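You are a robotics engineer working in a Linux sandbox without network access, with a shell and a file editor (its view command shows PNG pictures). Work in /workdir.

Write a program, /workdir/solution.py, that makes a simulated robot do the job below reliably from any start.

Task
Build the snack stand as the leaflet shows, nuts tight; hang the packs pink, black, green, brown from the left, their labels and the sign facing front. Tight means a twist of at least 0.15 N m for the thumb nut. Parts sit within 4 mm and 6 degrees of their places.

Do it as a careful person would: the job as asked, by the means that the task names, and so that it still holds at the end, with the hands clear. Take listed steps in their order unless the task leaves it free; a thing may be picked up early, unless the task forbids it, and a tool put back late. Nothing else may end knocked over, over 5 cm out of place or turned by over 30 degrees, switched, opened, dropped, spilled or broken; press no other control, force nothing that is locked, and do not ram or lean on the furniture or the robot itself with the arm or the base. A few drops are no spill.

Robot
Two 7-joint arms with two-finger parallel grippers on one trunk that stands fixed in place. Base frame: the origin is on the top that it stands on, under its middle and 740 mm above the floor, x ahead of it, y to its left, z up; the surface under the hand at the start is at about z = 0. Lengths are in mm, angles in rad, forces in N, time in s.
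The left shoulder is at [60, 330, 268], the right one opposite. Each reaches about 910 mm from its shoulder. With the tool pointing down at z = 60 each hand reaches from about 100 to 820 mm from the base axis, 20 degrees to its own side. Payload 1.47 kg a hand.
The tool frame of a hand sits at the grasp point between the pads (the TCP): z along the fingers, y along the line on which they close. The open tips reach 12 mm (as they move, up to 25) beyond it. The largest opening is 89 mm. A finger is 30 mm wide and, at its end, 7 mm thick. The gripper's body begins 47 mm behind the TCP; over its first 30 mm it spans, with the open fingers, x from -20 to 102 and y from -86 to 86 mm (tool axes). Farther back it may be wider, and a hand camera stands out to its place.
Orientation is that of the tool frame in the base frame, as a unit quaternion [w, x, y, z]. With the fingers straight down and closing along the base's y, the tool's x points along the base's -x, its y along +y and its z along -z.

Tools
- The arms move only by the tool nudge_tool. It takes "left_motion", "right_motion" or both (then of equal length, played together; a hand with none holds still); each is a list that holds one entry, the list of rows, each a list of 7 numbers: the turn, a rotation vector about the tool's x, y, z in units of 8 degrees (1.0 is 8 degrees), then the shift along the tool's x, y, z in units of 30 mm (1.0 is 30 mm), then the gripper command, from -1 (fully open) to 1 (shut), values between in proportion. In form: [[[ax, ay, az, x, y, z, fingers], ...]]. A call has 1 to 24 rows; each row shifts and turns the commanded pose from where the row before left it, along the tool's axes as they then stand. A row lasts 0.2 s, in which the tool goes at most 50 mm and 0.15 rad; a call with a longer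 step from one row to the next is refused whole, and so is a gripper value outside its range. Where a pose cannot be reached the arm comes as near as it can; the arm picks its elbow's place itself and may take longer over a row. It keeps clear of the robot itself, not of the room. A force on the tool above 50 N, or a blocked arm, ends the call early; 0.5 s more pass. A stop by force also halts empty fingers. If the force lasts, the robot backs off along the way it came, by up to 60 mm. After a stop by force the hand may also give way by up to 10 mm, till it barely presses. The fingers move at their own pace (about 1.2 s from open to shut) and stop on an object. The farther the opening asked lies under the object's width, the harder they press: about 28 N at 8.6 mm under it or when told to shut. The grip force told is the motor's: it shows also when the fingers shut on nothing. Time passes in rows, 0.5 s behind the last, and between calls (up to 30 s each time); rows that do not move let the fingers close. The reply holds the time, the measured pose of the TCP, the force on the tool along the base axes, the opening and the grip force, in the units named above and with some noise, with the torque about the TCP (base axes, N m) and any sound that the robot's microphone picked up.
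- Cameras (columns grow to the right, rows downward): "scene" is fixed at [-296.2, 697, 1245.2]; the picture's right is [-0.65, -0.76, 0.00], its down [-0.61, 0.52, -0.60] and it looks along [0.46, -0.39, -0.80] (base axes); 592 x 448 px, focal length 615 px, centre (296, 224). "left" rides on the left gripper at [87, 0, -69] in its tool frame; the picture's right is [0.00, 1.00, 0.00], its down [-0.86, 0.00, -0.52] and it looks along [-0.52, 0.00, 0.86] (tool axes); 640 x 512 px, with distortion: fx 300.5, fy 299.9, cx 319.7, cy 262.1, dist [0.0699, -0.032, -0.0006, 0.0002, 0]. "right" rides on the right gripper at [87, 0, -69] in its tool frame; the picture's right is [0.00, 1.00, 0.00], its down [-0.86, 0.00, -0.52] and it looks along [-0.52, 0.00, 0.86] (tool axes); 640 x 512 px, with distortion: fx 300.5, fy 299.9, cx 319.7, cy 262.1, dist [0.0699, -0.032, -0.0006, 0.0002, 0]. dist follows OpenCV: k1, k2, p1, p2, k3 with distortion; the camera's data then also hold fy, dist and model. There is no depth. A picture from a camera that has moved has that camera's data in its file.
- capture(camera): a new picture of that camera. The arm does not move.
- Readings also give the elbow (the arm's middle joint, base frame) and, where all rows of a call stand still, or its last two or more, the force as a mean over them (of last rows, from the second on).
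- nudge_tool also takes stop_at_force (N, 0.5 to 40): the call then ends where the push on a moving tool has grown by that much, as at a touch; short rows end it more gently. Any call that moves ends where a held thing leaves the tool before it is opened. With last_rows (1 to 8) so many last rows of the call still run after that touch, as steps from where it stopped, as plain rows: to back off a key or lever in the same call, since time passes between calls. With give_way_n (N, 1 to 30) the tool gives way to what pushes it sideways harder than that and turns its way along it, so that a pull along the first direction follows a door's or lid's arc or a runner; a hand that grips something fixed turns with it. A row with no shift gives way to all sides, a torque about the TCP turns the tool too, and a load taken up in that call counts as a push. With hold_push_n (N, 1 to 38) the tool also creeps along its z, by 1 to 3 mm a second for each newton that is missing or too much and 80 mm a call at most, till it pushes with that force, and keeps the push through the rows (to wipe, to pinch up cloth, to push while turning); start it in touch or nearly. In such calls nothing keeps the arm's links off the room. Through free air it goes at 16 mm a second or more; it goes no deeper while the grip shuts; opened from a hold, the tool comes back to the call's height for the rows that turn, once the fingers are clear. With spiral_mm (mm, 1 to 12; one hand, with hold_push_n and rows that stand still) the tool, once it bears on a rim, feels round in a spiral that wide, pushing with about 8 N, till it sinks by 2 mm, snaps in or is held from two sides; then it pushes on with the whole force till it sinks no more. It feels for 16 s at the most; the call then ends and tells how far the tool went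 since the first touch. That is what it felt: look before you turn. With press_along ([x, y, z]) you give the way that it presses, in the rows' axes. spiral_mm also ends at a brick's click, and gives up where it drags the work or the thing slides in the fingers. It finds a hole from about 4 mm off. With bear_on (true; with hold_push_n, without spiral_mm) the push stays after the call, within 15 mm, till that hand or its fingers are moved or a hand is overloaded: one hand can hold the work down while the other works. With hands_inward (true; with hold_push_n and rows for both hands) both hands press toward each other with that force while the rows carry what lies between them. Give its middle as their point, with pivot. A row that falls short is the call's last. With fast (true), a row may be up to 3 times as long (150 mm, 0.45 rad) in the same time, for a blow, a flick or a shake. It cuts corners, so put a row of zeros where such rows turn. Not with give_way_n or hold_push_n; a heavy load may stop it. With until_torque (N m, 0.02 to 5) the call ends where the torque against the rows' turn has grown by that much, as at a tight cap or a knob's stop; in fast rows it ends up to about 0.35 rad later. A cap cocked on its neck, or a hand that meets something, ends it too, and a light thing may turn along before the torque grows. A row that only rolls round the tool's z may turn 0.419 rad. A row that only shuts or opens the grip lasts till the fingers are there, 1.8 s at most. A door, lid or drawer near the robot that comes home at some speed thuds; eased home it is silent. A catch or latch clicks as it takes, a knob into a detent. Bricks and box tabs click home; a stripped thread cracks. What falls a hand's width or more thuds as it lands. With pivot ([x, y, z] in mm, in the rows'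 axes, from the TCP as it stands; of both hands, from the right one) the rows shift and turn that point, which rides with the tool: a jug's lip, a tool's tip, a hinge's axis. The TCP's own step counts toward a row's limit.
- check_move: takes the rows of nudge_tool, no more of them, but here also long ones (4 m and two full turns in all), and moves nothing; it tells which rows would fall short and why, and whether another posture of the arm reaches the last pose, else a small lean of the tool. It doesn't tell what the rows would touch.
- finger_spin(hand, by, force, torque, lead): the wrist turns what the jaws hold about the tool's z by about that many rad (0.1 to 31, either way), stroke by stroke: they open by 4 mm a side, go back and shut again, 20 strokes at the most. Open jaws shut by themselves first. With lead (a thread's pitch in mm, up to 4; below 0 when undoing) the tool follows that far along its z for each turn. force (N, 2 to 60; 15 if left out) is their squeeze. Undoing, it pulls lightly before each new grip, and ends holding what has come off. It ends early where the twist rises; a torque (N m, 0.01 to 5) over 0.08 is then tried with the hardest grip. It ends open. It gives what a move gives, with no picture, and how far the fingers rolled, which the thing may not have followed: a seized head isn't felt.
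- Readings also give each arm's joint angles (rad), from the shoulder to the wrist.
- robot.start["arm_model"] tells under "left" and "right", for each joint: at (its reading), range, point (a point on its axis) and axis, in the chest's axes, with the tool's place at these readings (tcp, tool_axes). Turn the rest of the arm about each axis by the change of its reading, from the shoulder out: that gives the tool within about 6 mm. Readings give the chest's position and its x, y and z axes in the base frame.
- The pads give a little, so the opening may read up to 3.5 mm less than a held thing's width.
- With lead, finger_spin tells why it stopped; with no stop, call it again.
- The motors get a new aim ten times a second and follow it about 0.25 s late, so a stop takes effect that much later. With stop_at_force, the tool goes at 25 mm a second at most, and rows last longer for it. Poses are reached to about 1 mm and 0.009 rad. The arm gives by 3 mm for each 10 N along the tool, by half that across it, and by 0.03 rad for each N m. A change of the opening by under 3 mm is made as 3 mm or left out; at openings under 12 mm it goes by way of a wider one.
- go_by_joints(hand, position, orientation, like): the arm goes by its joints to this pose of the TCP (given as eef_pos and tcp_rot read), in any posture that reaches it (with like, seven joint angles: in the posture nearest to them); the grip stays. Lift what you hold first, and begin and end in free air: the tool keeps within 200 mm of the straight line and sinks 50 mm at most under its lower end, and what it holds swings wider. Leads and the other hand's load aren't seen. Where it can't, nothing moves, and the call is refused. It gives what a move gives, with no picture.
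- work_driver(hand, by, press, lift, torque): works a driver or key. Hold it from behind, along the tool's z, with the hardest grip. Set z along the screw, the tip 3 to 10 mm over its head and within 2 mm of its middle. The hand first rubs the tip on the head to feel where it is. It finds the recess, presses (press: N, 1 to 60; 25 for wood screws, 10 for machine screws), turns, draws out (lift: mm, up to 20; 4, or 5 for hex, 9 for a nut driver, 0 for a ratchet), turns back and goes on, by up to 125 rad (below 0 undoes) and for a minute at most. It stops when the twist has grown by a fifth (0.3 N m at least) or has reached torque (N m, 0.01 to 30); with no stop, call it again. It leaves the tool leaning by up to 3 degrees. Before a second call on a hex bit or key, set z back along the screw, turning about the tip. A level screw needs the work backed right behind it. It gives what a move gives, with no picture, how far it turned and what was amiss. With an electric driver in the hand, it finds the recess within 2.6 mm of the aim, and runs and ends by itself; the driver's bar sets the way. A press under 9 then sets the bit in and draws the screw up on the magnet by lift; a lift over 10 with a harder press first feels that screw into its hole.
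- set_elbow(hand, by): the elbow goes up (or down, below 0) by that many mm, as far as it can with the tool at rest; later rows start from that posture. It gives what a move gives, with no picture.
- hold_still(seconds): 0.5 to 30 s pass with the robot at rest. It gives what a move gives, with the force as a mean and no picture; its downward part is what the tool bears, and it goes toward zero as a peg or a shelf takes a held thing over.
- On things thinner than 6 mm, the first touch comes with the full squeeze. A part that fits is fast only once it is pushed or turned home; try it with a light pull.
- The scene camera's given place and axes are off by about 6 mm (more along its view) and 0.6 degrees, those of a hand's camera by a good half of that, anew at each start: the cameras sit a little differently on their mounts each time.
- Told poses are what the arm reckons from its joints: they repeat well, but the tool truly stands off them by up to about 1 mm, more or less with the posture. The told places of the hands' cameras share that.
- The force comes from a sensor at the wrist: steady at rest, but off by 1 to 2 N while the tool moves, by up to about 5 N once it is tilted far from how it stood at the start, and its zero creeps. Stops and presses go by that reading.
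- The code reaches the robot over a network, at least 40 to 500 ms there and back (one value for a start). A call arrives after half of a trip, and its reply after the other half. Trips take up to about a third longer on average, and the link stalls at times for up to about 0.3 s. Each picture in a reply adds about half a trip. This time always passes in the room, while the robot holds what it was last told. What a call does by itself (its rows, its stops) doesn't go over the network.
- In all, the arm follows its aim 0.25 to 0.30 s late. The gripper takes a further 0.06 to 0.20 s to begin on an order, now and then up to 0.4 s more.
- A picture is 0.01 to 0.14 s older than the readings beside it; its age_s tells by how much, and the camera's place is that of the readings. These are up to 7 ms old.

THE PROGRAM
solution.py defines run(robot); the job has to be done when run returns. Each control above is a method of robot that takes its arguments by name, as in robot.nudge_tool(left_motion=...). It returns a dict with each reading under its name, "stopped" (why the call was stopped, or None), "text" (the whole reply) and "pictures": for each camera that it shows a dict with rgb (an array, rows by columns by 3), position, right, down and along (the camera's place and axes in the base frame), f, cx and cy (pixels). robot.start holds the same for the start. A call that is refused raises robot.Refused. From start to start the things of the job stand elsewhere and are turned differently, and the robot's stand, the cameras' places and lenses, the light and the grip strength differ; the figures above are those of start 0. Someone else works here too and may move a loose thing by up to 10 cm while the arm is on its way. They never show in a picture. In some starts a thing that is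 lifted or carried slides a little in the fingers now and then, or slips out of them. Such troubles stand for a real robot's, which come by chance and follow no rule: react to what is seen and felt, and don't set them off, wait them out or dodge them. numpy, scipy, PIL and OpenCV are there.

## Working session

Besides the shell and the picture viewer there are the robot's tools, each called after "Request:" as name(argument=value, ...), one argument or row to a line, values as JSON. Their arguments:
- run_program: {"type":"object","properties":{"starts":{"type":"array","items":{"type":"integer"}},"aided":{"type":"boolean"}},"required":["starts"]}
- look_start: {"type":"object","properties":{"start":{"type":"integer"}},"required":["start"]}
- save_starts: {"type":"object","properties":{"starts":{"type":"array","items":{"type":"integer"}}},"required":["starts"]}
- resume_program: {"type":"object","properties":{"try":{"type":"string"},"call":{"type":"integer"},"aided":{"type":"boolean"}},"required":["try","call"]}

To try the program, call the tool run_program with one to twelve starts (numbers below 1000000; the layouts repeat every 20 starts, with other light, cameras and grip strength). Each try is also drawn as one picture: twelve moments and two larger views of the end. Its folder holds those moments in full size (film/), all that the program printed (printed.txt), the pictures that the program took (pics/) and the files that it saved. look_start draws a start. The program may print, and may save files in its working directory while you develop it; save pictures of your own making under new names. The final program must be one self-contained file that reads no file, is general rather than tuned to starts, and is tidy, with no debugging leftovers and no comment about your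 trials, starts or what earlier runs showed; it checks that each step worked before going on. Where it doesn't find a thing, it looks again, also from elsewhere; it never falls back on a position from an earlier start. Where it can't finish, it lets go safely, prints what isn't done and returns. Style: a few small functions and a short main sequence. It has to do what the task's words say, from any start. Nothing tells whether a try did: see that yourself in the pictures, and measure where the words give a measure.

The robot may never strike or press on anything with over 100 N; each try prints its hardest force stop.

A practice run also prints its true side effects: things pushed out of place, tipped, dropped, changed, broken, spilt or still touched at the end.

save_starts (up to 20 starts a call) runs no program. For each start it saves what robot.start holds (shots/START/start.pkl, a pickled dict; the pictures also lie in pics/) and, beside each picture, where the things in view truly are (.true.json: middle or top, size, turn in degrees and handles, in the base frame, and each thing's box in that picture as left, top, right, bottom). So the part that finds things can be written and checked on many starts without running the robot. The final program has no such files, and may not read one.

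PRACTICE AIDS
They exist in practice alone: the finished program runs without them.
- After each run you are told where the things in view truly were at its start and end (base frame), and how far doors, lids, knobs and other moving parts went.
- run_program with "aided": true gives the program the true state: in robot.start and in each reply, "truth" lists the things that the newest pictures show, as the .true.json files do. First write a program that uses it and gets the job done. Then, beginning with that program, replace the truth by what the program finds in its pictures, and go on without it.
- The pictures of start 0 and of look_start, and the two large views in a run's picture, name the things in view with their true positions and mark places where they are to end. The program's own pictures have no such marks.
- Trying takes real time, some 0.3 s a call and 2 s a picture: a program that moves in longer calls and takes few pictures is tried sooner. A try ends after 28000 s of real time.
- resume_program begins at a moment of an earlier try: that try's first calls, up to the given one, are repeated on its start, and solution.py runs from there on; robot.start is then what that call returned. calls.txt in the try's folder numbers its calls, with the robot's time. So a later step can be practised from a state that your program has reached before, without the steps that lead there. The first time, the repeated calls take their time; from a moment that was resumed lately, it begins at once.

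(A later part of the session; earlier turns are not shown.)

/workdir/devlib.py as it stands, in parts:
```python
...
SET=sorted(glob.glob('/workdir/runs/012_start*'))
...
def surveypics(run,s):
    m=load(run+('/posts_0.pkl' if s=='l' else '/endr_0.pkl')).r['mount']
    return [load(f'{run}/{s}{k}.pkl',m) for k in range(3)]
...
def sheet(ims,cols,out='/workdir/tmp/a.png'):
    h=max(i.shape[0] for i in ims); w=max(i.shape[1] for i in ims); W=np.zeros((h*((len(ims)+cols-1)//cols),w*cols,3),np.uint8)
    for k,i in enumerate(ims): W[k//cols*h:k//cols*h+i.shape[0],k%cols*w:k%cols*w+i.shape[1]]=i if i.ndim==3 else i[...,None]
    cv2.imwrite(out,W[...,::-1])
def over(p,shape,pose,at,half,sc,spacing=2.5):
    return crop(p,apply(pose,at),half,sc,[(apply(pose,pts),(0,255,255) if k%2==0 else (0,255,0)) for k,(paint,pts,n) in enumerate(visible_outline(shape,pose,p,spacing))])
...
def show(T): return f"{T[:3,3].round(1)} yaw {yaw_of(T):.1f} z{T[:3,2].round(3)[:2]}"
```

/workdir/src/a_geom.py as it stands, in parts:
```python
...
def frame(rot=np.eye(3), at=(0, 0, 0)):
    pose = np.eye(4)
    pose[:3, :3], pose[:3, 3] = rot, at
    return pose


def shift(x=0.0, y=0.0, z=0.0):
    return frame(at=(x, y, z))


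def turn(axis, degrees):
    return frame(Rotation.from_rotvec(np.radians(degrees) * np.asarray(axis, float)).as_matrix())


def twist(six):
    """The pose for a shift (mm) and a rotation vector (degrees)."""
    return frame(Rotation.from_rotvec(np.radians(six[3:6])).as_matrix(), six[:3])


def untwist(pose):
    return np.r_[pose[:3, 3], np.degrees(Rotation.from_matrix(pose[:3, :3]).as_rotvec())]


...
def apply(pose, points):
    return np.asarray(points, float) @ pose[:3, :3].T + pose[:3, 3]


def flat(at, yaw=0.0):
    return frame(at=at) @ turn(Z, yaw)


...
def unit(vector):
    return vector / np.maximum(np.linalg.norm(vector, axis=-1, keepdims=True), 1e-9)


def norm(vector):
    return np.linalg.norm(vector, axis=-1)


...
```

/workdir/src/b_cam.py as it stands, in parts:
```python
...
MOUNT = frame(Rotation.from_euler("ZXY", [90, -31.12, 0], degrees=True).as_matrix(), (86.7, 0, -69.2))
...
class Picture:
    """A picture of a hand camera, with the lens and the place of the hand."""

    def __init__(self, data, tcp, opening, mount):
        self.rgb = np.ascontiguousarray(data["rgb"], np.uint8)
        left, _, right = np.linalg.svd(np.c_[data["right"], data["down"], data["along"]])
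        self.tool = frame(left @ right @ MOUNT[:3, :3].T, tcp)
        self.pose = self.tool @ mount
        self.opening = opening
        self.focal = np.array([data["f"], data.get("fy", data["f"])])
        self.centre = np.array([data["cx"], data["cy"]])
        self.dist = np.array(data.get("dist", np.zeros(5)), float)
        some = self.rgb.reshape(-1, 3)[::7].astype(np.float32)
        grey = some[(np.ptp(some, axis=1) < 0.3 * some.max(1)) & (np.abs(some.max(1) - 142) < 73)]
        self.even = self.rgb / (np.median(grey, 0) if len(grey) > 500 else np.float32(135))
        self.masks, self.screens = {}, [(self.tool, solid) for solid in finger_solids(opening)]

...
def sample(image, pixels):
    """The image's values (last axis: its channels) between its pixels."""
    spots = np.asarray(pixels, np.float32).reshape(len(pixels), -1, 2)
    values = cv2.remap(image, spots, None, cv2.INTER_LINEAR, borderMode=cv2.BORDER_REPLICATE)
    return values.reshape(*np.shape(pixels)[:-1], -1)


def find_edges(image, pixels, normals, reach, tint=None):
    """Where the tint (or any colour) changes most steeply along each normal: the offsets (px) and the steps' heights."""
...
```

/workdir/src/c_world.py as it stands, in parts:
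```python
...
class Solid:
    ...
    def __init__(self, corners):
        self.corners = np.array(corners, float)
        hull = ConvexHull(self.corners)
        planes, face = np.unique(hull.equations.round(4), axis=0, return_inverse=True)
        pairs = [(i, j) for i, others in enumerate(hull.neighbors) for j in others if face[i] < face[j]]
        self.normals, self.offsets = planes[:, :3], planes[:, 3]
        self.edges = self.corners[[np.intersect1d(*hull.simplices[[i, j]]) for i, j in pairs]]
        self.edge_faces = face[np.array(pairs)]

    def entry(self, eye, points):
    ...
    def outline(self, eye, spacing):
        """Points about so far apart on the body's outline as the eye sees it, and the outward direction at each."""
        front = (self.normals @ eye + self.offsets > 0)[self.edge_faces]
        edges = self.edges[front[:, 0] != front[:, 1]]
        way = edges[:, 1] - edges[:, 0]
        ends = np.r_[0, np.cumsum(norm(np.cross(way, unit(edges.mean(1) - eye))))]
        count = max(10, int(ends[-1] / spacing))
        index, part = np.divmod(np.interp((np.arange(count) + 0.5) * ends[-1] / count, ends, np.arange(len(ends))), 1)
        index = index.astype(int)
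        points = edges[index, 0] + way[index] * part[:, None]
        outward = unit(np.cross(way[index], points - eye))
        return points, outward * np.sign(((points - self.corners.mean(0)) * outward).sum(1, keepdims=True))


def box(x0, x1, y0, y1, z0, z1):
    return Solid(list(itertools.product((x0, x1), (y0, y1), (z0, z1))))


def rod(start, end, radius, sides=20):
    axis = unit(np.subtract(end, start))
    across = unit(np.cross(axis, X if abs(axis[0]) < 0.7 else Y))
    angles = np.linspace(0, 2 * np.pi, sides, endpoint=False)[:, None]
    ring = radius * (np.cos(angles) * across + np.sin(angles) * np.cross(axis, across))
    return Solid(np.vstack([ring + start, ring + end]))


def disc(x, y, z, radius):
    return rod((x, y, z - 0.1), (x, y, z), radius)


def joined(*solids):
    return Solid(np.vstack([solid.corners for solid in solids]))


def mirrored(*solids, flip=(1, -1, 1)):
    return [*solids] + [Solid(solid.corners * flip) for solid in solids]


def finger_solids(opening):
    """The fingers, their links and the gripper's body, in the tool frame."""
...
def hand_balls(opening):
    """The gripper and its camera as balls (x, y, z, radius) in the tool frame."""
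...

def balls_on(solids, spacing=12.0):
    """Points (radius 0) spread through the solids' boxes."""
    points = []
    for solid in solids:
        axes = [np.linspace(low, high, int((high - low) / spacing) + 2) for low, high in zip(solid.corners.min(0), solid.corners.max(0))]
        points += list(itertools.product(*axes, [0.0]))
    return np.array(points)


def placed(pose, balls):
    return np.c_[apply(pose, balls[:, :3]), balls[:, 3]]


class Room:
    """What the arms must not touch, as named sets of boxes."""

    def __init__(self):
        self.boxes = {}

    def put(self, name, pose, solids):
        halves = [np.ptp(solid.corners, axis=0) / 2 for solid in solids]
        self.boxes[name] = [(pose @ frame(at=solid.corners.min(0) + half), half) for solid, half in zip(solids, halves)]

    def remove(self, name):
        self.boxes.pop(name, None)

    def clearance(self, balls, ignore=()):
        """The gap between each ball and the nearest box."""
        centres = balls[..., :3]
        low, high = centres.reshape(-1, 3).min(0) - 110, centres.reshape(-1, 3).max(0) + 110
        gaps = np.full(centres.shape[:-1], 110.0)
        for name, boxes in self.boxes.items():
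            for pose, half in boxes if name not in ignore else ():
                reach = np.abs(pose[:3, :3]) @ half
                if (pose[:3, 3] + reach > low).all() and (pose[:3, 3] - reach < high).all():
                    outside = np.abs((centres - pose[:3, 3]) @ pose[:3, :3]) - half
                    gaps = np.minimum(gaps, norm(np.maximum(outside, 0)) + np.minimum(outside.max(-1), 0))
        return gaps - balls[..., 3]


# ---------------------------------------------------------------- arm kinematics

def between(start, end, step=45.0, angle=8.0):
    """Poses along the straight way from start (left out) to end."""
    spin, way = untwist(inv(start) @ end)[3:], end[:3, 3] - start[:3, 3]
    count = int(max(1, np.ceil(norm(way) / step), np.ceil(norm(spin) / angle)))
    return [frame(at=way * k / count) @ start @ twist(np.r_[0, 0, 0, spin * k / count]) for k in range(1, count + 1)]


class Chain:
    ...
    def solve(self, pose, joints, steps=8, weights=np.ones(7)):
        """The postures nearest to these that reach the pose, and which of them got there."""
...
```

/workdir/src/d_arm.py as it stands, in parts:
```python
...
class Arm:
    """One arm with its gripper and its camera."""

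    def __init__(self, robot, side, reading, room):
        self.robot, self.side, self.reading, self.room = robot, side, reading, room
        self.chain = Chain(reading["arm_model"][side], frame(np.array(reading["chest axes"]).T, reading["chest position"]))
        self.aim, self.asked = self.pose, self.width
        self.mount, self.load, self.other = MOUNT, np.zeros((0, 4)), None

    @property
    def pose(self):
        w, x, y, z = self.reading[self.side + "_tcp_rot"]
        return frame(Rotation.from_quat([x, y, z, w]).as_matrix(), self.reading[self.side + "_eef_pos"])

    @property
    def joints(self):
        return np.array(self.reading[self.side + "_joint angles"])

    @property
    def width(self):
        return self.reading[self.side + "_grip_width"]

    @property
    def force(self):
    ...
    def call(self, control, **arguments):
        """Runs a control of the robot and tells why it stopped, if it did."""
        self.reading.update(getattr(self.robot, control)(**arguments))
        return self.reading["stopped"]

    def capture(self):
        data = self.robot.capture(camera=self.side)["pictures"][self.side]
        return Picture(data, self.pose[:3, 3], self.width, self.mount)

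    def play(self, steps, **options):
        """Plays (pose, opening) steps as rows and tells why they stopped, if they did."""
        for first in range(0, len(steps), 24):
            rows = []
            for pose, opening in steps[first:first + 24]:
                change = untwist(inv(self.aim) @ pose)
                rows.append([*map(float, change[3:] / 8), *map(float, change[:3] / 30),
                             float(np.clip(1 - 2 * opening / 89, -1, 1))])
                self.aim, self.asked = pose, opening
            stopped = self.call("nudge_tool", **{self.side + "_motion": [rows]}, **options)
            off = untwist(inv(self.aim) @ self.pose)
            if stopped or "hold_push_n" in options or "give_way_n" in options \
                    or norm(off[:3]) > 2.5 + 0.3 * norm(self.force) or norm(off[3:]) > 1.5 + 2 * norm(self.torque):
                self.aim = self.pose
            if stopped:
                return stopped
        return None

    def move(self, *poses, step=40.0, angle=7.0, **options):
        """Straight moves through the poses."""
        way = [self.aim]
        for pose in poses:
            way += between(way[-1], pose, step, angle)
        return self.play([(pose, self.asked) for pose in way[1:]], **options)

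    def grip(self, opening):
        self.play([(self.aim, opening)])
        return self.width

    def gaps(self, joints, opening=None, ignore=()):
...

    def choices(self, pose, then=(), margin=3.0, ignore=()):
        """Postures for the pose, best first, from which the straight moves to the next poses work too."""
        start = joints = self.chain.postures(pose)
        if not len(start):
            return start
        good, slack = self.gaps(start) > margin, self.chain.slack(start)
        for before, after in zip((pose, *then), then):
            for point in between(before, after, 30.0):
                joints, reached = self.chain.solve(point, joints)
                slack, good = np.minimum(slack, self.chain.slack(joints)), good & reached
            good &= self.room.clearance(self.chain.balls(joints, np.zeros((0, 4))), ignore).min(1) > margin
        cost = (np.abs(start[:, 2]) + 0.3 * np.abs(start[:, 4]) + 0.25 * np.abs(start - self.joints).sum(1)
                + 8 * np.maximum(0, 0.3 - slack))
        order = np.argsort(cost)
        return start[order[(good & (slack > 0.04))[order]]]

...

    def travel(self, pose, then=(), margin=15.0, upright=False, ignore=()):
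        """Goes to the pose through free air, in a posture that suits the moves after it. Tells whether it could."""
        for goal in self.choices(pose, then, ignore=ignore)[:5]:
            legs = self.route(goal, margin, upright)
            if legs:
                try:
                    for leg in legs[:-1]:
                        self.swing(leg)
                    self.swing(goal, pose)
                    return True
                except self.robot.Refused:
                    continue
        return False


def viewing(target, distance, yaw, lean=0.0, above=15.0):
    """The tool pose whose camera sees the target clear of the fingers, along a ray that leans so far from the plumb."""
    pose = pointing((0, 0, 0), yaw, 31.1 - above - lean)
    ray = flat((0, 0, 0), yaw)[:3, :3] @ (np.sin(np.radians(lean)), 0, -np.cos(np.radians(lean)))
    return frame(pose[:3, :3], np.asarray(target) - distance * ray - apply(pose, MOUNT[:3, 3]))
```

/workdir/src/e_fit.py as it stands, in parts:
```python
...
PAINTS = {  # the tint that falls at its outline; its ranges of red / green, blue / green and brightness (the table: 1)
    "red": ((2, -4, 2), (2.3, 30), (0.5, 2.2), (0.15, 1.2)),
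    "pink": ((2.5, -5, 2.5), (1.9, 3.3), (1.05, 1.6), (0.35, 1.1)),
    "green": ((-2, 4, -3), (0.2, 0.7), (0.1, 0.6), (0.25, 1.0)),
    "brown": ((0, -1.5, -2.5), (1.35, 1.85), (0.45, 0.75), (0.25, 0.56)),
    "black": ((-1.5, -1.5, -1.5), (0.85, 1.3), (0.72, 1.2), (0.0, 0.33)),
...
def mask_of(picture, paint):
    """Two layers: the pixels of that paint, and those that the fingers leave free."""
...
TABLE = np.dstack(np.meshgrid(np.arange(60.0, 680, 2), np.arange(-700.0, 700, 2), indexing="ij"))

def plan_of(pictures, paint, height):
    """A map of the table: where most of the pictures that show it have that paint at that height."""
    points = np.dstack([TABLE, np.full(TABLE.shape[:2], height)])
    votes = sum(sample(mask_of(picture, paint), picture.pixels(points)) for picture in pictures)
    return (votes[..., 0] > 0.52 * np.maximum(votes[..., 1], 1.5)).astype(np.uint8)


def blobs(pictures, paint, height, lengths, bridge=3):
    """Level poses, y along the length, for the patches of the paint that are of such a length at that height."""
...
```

View /workdir/tmp/a.png

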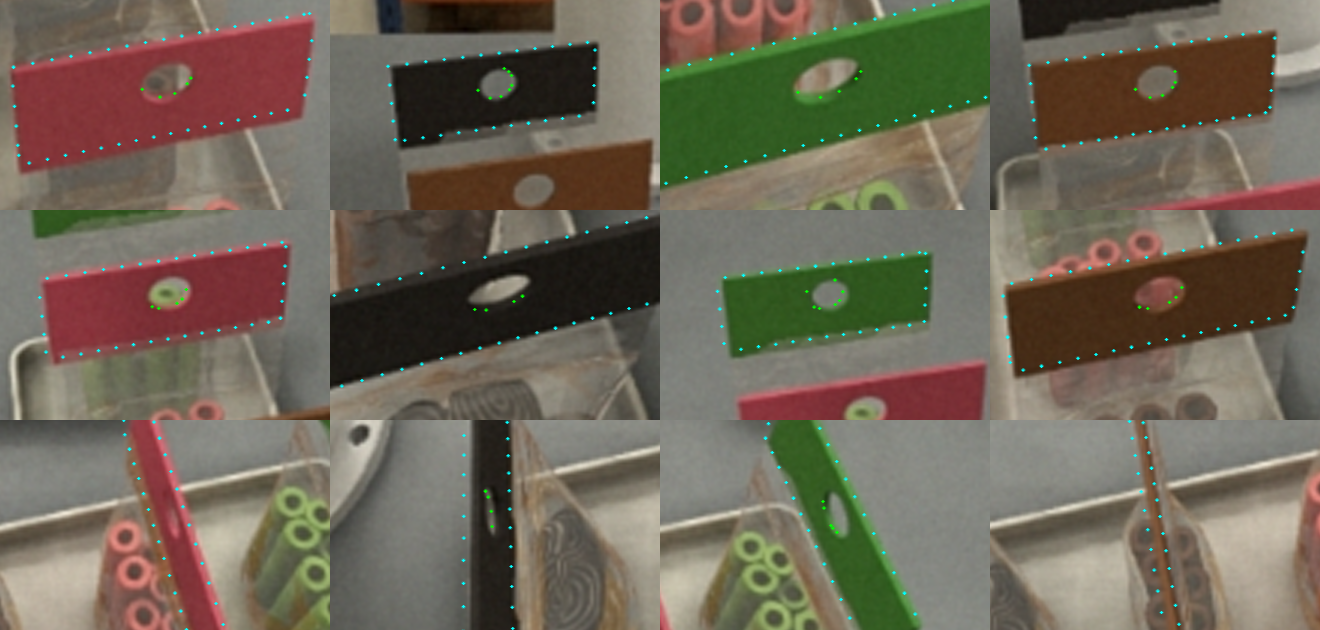

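```bash
cd /workdir && python3 - <<'E'
import re
s=open('src/c_world.py').read()
a=s.index('def balls_on'); b=s.index('# ---------------------------------------------------------------- arm kinematics')
new='''def placed(pose, balls):
    return np.c_[apply(pose, balls[:, :3]), balls[:, 3]]


def solids_of(shape):
    return [solid for _, solids in shape for solid in solids]


class Thing:
    """Something in the room: its shape (paints with their solids) and where it rests, or else how hands hold it."""

    def __init__(self, name, shape, pose=None):
        self.name, self.shape, self.rest, self.grips = name, shape, pose, {}
        self.solids = solids_of(shape)
        self.bounds = np.array([(solid.corners.min(0), solid.corners.max(0)) for solid in self.solids])

    @property
    def pose(self):
        return next((arm.aim @ grip for arm, grip in self.grips.items()), self.rest)

    def balls(self):
        """Points (radius 0) spread through its solids' boxes."""
        return np.array([point for low, high in self.bounds for point in itertools.product(
            *(np.linspace(a, b, int((b - a) / 14) + 2) for a, b in zip(low, high)), [0.0])])

    def distance(self, points, reach=110.0):
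        """How far the points lie from its solids' boxes, up to the reach."""
        local, gaps = apply(inv(self.pose), points), np.full(points.shape[:-1], reach)
        near = ((local > self.bounds[:, 0].min(0) - reach) & (local < self.bounds[:, 1].max(0) + reach)).all(-1)
        outside = np.abs(local[near][:, None] - self.bounds.mean(1)) - np.ptp(self.bounds, axis=1) / 2
        gaps[near] = (norm(np.maximum(outside, 0)) + np.minimum(outside.max(-1), 0)).min(1, initial=reach)
        return gaps


def clearance(room, balls, ignore=()):
    """The gap between each ball and the nearest of the things that rest in the room."""
    return np.min([thing.distance(balls[..., :3]) for thing in room
                   if thing.rest is not None and not thing.grips and thing not in ignore], 0) - balls[..., 3]


'''
s=s[:a]+new+s[b:]
s=s.replace('''        self.edge_faces = face[np.array(pairs)]
''','''        self.edge_faces, self.middle = face[np.array(pairs)], self.corners.mean(0)
        self.radius = norm(self.corners - self.middle).max()
''').replace("((points - self.corners.mean(0)) * outward)","((points - self.middle) * outward)")
open('src/c_world.py','w').write(s)

s=open('src/b_cam.py').read()
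s=s.replace("def __init__(self, data, tcp, opening, mount):","def __init__(self, data, tcp, opening, mount, screens=()):")
s=s.replace("        self.masks, self.screens = {}, [(self.tool, solid) for solid in finger_solids(opening)]","        self.masks, self.screens = {}, [(None, self.tool, finger_solids(opening)), *screens]")
open('src/b_cam.py','w').write(s)

s=open('src/e_fit.py').read()
a=s.index('def plan_of')
s=s[:a]+'''def blobs(pictures, paint, heights, lengths, share=0.52):
    """Poses on the table, y along the length, where that share of the pictures has a patch of the paint at such a height."""
    plan = np.zeros(TABLE.shape[:2], np.uint8)
    for height in heights:
        points = np.dstack([TABLE, np.full(TABLE.shape[:2], height)])
        votes = sum(sample(mask_of(picture, paint), picture.pixels(points)) for picture in pictures)
        plan |= votes[..., 0] > np.maximum(share * votes[..., 1], 0.8)
    plan, found = cv2.morphologyEx(plan, cv2.MORPH_CLOSE, np.ones((9, 9) if lengths[0] > 40 else (3, 3))), []
    for contour in cv2.findContours(plan, cv2.RETR_EXTERNAL, cv2.CHAIN_APPROX_NONE)[0]:
        (x, y), size, angle = cv2.minAreaRect(TABLE[contour[:, 0, 1], contour[:, 0, 0]].astype(np.float32))
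        if lengths[0] < max(size) < lengths[1]:
            found.append(flat((x, y, 0), (angle + 90 * (size[0] > size[1]) + 90) % 180 - 90))
    return found


def visible_outline(thing, pose, picture, spacing):
    """For each paint of the thing, the points of its outline (own frame) that show, and their normals in the picture."""
    eye = apply(inv(pose), picture.pose[:3, 3])
    spacing *= max(min(norm(solid.corners - eye).min() for solid in thing.solids), 80) / picture.focal[0]
    for paint, solids in (entry for entry in thing.shape if entry[0]):
        points, outward = (np.vstack(column) for column in zip(*(solid.outline(eye, spacing) for solid in solids)))
        beside, far = points + outward * norm(points - eye)[:, None] / picture.focal[0], norm(points - eye)
        world, pixels = apply(pose, beside), picture.pixels(apply(pose, points))
        rays = unit(world - picture.pose[:3, 3])
        shows = (rays @ picture.pose[:3, 2] > 0.58) & (np.abs(pixels - (320, 256)) < (312, 248)).all(1)
        for solid in thing.solids:
            shows &= solid.entry(eye, beside) > (1e6 if solid in solids else 1 - 2.5 / far)
        for owner, place, screens in picture.screens if shows.any() else ():
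            back = inv(place)
            start = apply(back, picture.pose[:3, 3])
            for solid in screens if owner is not thing else ():
                way = place[:3, :3] @ (solid.middle - start)
                if (rays @ way).max() ** 2 > way @ way - solid.radius ** 2:
                    shows &= solid.entry(start, apply(back, world)) > 1 - 2 / far
        if shows.any():
            yield paint, points[shows], unit(picture.pixels(world[shows]) - pixels[shows])


def fit(thing, prior, pictures, slack, reaches=(6, 4, 2.5, 2), spacing=3.0):
    """The pose near the prior (slack: how far it may be off, mm and degrees) whose outline matches the pictures.

    Gives the pose and the share of the outline that is then found."""
    change, score = np.zeros(7), 0.0
    firmness = np.diag(1 / np.r_[slack, 0.3] ** 2)
    for reach in reaches:
        pose, slopes, gaps, weights = prior @ twist(change), [], [], []
        nearby = [prior @ twist(change + 0.05 * step) for step in np.eye(7)[:6]]
        for picture in pictures:
            for paint, points, normals in visible_outline(thing, pose, picture, spacing):
                pixels = picture.pixels(apply(pose, points))
                offsets, steps = find_edges(picture.even, pixels, normals, reach, PAINTS[paint][0])
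                moved = picture.pixels([apply(other, points) for other in nearby])
                slopes.append(np.c_[((moved - pixels) * normals).sum(2).T / 0.05, np.ones(len(points))])
                gaps.append(offsets + slopes[-1][:, :6] @ change[:6])
                weights.append(np.clip((steps - 0.15) / 0.6, 0, 1))
        if sum(map(len, gaps)) < 8:
            return prior, 0.0
        slopes, gaps, weights = np.vstack(slopes), np.concatenate(gaps), np.concatenate(weights)
        for scale in np.array([1, 0.6, 0.4, 0.3, 0.3]) * reach:
            trust = weights / (1 + ((gaps - slopes @ change) / scale) ** 2) ** 2
            change = np.linalg.solve((slopes.T * trust) @ slopes + firmness, slopes.T @ (trust * gaps))
        score = (weights * np.exp(-0.5 * (gaps - slopes @ change) ** 2)).sum() / (len(gaps) + 8)
    return prior @ twist(change), score


def best_fit(thing, guesses, pictures, slack, keep=4):
    """The best of the fits that begin at the guesses."""
    rough = sorted((fit(thing, guess, pictures, slack, (10, 6, 3), 6.0) for guess in guesses), key=lambda found: -found[1])
    return max([fit(thing, pose, pictures, slack, (6, 4, 2.5, 2)) for pose, _ in rough[:keep]] + [(np.eye(4), 0.0)],
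               key=lambda found: found[1])
'''
open('src/e_fit.py','w').write(s)

s=open('src/d_arm.py').read()
a=s.index('    def capture'); b=s.index('    def choices')
s=s[:a]+'''    def capture(self):
        screens = [(thing, thing.pose, thing.solids) for thing in self.room if thing.pose is not None]
        screens.append((None, self.other.pose, finger_solids(self.other.width)))
        data = self.robot.capture(camera=self.side)["pictures"][self.side]
        return Picture(data, self.pose[:3, 3], self.width, self.mount, screens)

    def move(self, *poses, step=40.0, angle=7.0, **options):
        """Straight moves through the poses."""
        return play({self: [(pose, self.asked) for pose in way_through(self.aim, poses, step, angle)]}, **options)

    def grip(self, opening):
        play({self: [(self.aim, opening)]})

    def balls(self):
        """The hand and what it holds, in the tool frame."""
        return np.vstack([placed(thing.grips[self], thing.balls()) for thing in self.room if self in thing.grips]
                         + [hand_balls(self.width)])

    def gaps(self, joints):
        """The clearance of each posture to the room, the other arm and the arm's own column."""
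        balls = self.chain.balls(joints, self.balls())
        other = self.other.chain.balls(self.other.joints[None], self.other.balls())[0]
        other = other[(other[:, 3] > 5) | (np.arange(len(other)) % 5 == 0)]
        columns = [np.array([(*arm.chain.points[0][:2], z, radius) for z, radius in
                             ((-20, 66), (40, 50), (90, 50), (140, 52), (190, 56), (250, 62), (290, 62))])
                   for arm in (self, self.other)]
        gaps = clearance(self.room, balls).min(1)
        for mine, theirs in ((balls, np.vstack([other, columns[1]]) + (0, 0, 0, 15)), (balls[:, 8:], columns[0])):
            apart = cdist(mine[..., :3].reshape(-1, 3), theirs[:, :3]) - theirs[:, 3]
            gaps = np.minimum(gaps, (apart.min(1).reshape(len(joints), -1) - mine[..., 3]).min(1))
        return gaps

'''+s[b:]
s=s.replace("self.mount, self.load, self.other = MOUNT, np.zeros((0, 4)), None","self.mount, self.other = MOUNT, None")
s=s.replace("def choices(self, pose, then=(), margin=3.0, ignore=()):","def choices(self, pose, then=(), margin=3.0):")
s=s.replace("good &= self.room.clearance(self.chain.balls(joints, np.zeros((0, 4))), ignore).min(1) > margin","good &= clearance(self.room, self.chain.balls(joints, np.zeros((0, 4)))).min(1) > margin")
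s=s.replace("def travel(self, pose, then=(), margin=15.0, upright=False, ignore=()):","def travel(self, pose, then=(), margin=15.0, upright=False):").replace("self.choices(pose, then, ignore=ignore)","self.choices(pose, then)")
s=s.replace('''    @property
    def joints(self):''','''    @property
    def here(self):
        """The pose as measured in place and as asked in turn: the wrist's small error of turn outlasts straight moves."""
        return frame(self.aim[:3, :3], self.pose[:3, 3])

    @property
    def joints(self):''')
a=s.index('def viewing')
s=s[:a]+'''def way_through(start, poses, step, angle):
    way = [start]
    for pose in poses:
        way += between(way[-1], pose, step, angle)
    return way[1:]


def play(motions, **options):
    """Plays each arm's (pose, opening) steps as rows, together, and tells why they stopped, if they did."""
    leader = next(iter(motions))
    for first in range(0, len(motions[leader]), 24):
        rows = {arm.side + "_motion": [[]] for arm in motions}
        for arm, steps in motions.items():
            for pose, opening in steps[first:first + 24]:
                change = untwist(inv(arm.aim) @ pose)
                rows[arm.side + "_motion"][0].append(np.r_[change[3:] / 8, change[:3] / 30,
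                                                           np.clip(1 - 2 * opening / 89, -1, 1)].tolist())
                arm.aim, arm.asked = pose, opening
        stopped = leader.call("nudge_tool", **rows, **options)
        for arm in motions:
            off = untwist(inv(arm.aim) @ arm.pose)
            if stopped or "hold_push_n" in options or "give_way_n" in options \\
                    or norm(off[:3]) > 2.5 + 0.3 * norm(arm.force) or norm(off[3:]) > 1.5 + 2 * norm(arm.torque):
                arm.aim = arm.pose
        if stopped:
            return stopped
    return None


'''+s[a:]
open('src/d_arm.py','w').write(s)
E
cat > src/f_parts.py <<'E'


# ---------------------------------------------------------------- the parts (x to the back, y to the left, z up)

SOCKETS = [shift(22.5, y, 35.5) for y in (190, -190)]
HOLES = [shift(0, y, 0) for y in (190, -190)]
NOTCHES = [shift(0, y, 3.7) for y in (125.5, 42, -42, -125.5)]
POST_STANDS = [shift(0, y, 4) for y in (32, -32)]

SOCKET = [("any", [disc(0, 0, 0, 13)]), ("dark", [disc(0, 0, 0.1, 8.1)])]
BASE = [("teak", [box(-55, 55, -215, 215, 0, 20.5)]), ("dark", mirrored(disc(22.5, 190, 35.5, 8.1)))]
BOARD = [("pine", [box(-246, 21, -65, 65, 0, 4), box(-21, 21, -65, 65, 4, 36), box(-67, -61, -60, 60, 4, 30),
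                   box(-142, -136, -60, 60, 4, 30)])]
POST = [("any", [rod((0, 0, 0), (0, 0, 172), 8), joined(rod((0, 0, 172), (0, 0, 190.5), 3), disc(0, 0, 193, 2.1))]),
        ("any", [disc(0, 0, 172.1, 8)])]
RAIL = [("white", [box(-2.9, 2.9, -170, 170, 0, 23), box(-2.9, 2.9, -32, 32, 0, 28)] + mirrored(
    box(-2.9, 2.9, 52, 115.5, 0, 28), box(-2.9, 2.9, 135.5, 170, 0, 28), box(-13.8, 13.8, 170, 205.8, 0, 8),
    box(15.4, 25.7, 148, 166, 0, 30), box(2.9, 15.4, 148, 166, 0, 4))), ("dark", mirrored(disc(0, 190, 8.1, 3.4)))]
SIGN = [("orange", [box(-2, 2, -161, 161, 0, 90)])]
NUT = [("dark", [rod((0, 0, 0), (0, 0, 12), 12.8)]), ("black", [disc(0, 0, 12.1, 3)])]
CHEEK = joined(box(3.7, 7.3, -8.3, 8.3, 3, 19.3), box(5.6, 7.3, -8.3, 8.3, 0, 19.3))
PRONG = [rod((-7.3, 0, 7.9), (-41, 0, 7.9), 1.4, 10), rod((-41, 0, 7.9), (-50, 0, 14.2), 1.4, 10)]
HOOK = [("red", [box(-7.3, 7.3, -8.3, 8.3, 19.3, 30.6)] + mirrored(CHEEK, flip=(-1, 1, 1))), ("any", PRONG)]
LEAFLET = [("white", [box(0, 3, -210, 210, 0, 297)])]


def pack_shape(paint):
    """A pack, from the middle of the hole in its header."""
    return [(paint, [box(-1.5, 1.5, -37.7, 37.7, -21, 11.5)]), ("any", [rod((-0.1, 0, 0), (0.1, 0, 0), 6.7)]),
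            (None, [joined(box(-1, 1, -37, 37, -133, -23), box(-17, 17, -30, 30, -125, -60))])]
E
sed -i 's/^def over(p,shape,pose,at,half,sc,spacing=2.5):/def over(p,thing,pose,at,half,sc,spacing=2.5):\n    shape=thing if isinstance(thing,Thing) else Thing("x",thing)/' devlib.py
cat > tmp/t5.py <<'E'
exec(open('/workdir/devlib.py').read())
ims=[]
for run in SET:
    P=surveypics(run,'l')+surveypics(run,'r')
    B=[b for b in blobs(P,'white',(10,),(400,650)) if b[0,3]>480]
    th=Thing('leaf',LEAFLET)
    T,s=best_fit(th,[b@shift(x,y,0)@turn(Y,20) for b in B for x in(-80,-60) for y in(-40,-20,0,20)],P,(20,20,1,1,8,3))
    print(show(B[0]),show(T),round(s,2)); ims+=[over(P[k],th,T,(0,0,100),(250,150),.7,8) for k in(0,2,3)]
sheet(ims[:12],3)
E
python3 tmp/t5.py
```

```text
[580. 434.   0.] yaw 0.0 z[0. 0.] [483.8 388.8   6.5] yaw -1.7 z[ 0.51 -0.01] 0.92
[586. 337.   0.] yaw 0.0 z[0. 0.] [493.  307.9   4.5] yaw -2.0 z[ 0.51 -0.01] 0.89
[610. 268.   0.] yaw 0.0 z[0. 0.] [540.9 243.4   7.2] yaw -0.5 z[0.51 0.  ] 0.75
[607. 326.   0.] yaw 0.0 z[0. 0.] [534.5 299.7   5.3] yaw -0.8 z[ 0.5  -0.01] 0.77
[601. 298.   0.] yaw 0.0 z[0. 0.] [526.3 259.3   7.4] yaw 0.7 z[0.51 0.01] 0.82
[581. 383.   0.] yaw 0.0 z[0. 0.] [483.1 338.9   7.3] yaw -0.4 z[0.51 0.01] 0.87
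[582. 302.   0.] yaw 0.0 z[0. 0.] [484.7 248.5   9.1] yaw -0.0 z[0.51 0.01] 0.93
[606. 329.   0.] yaw 0.0 z[0. 0.] [535.4 303.    5.5] yaw -0.1 z[0.5 0. ] 0.9
```

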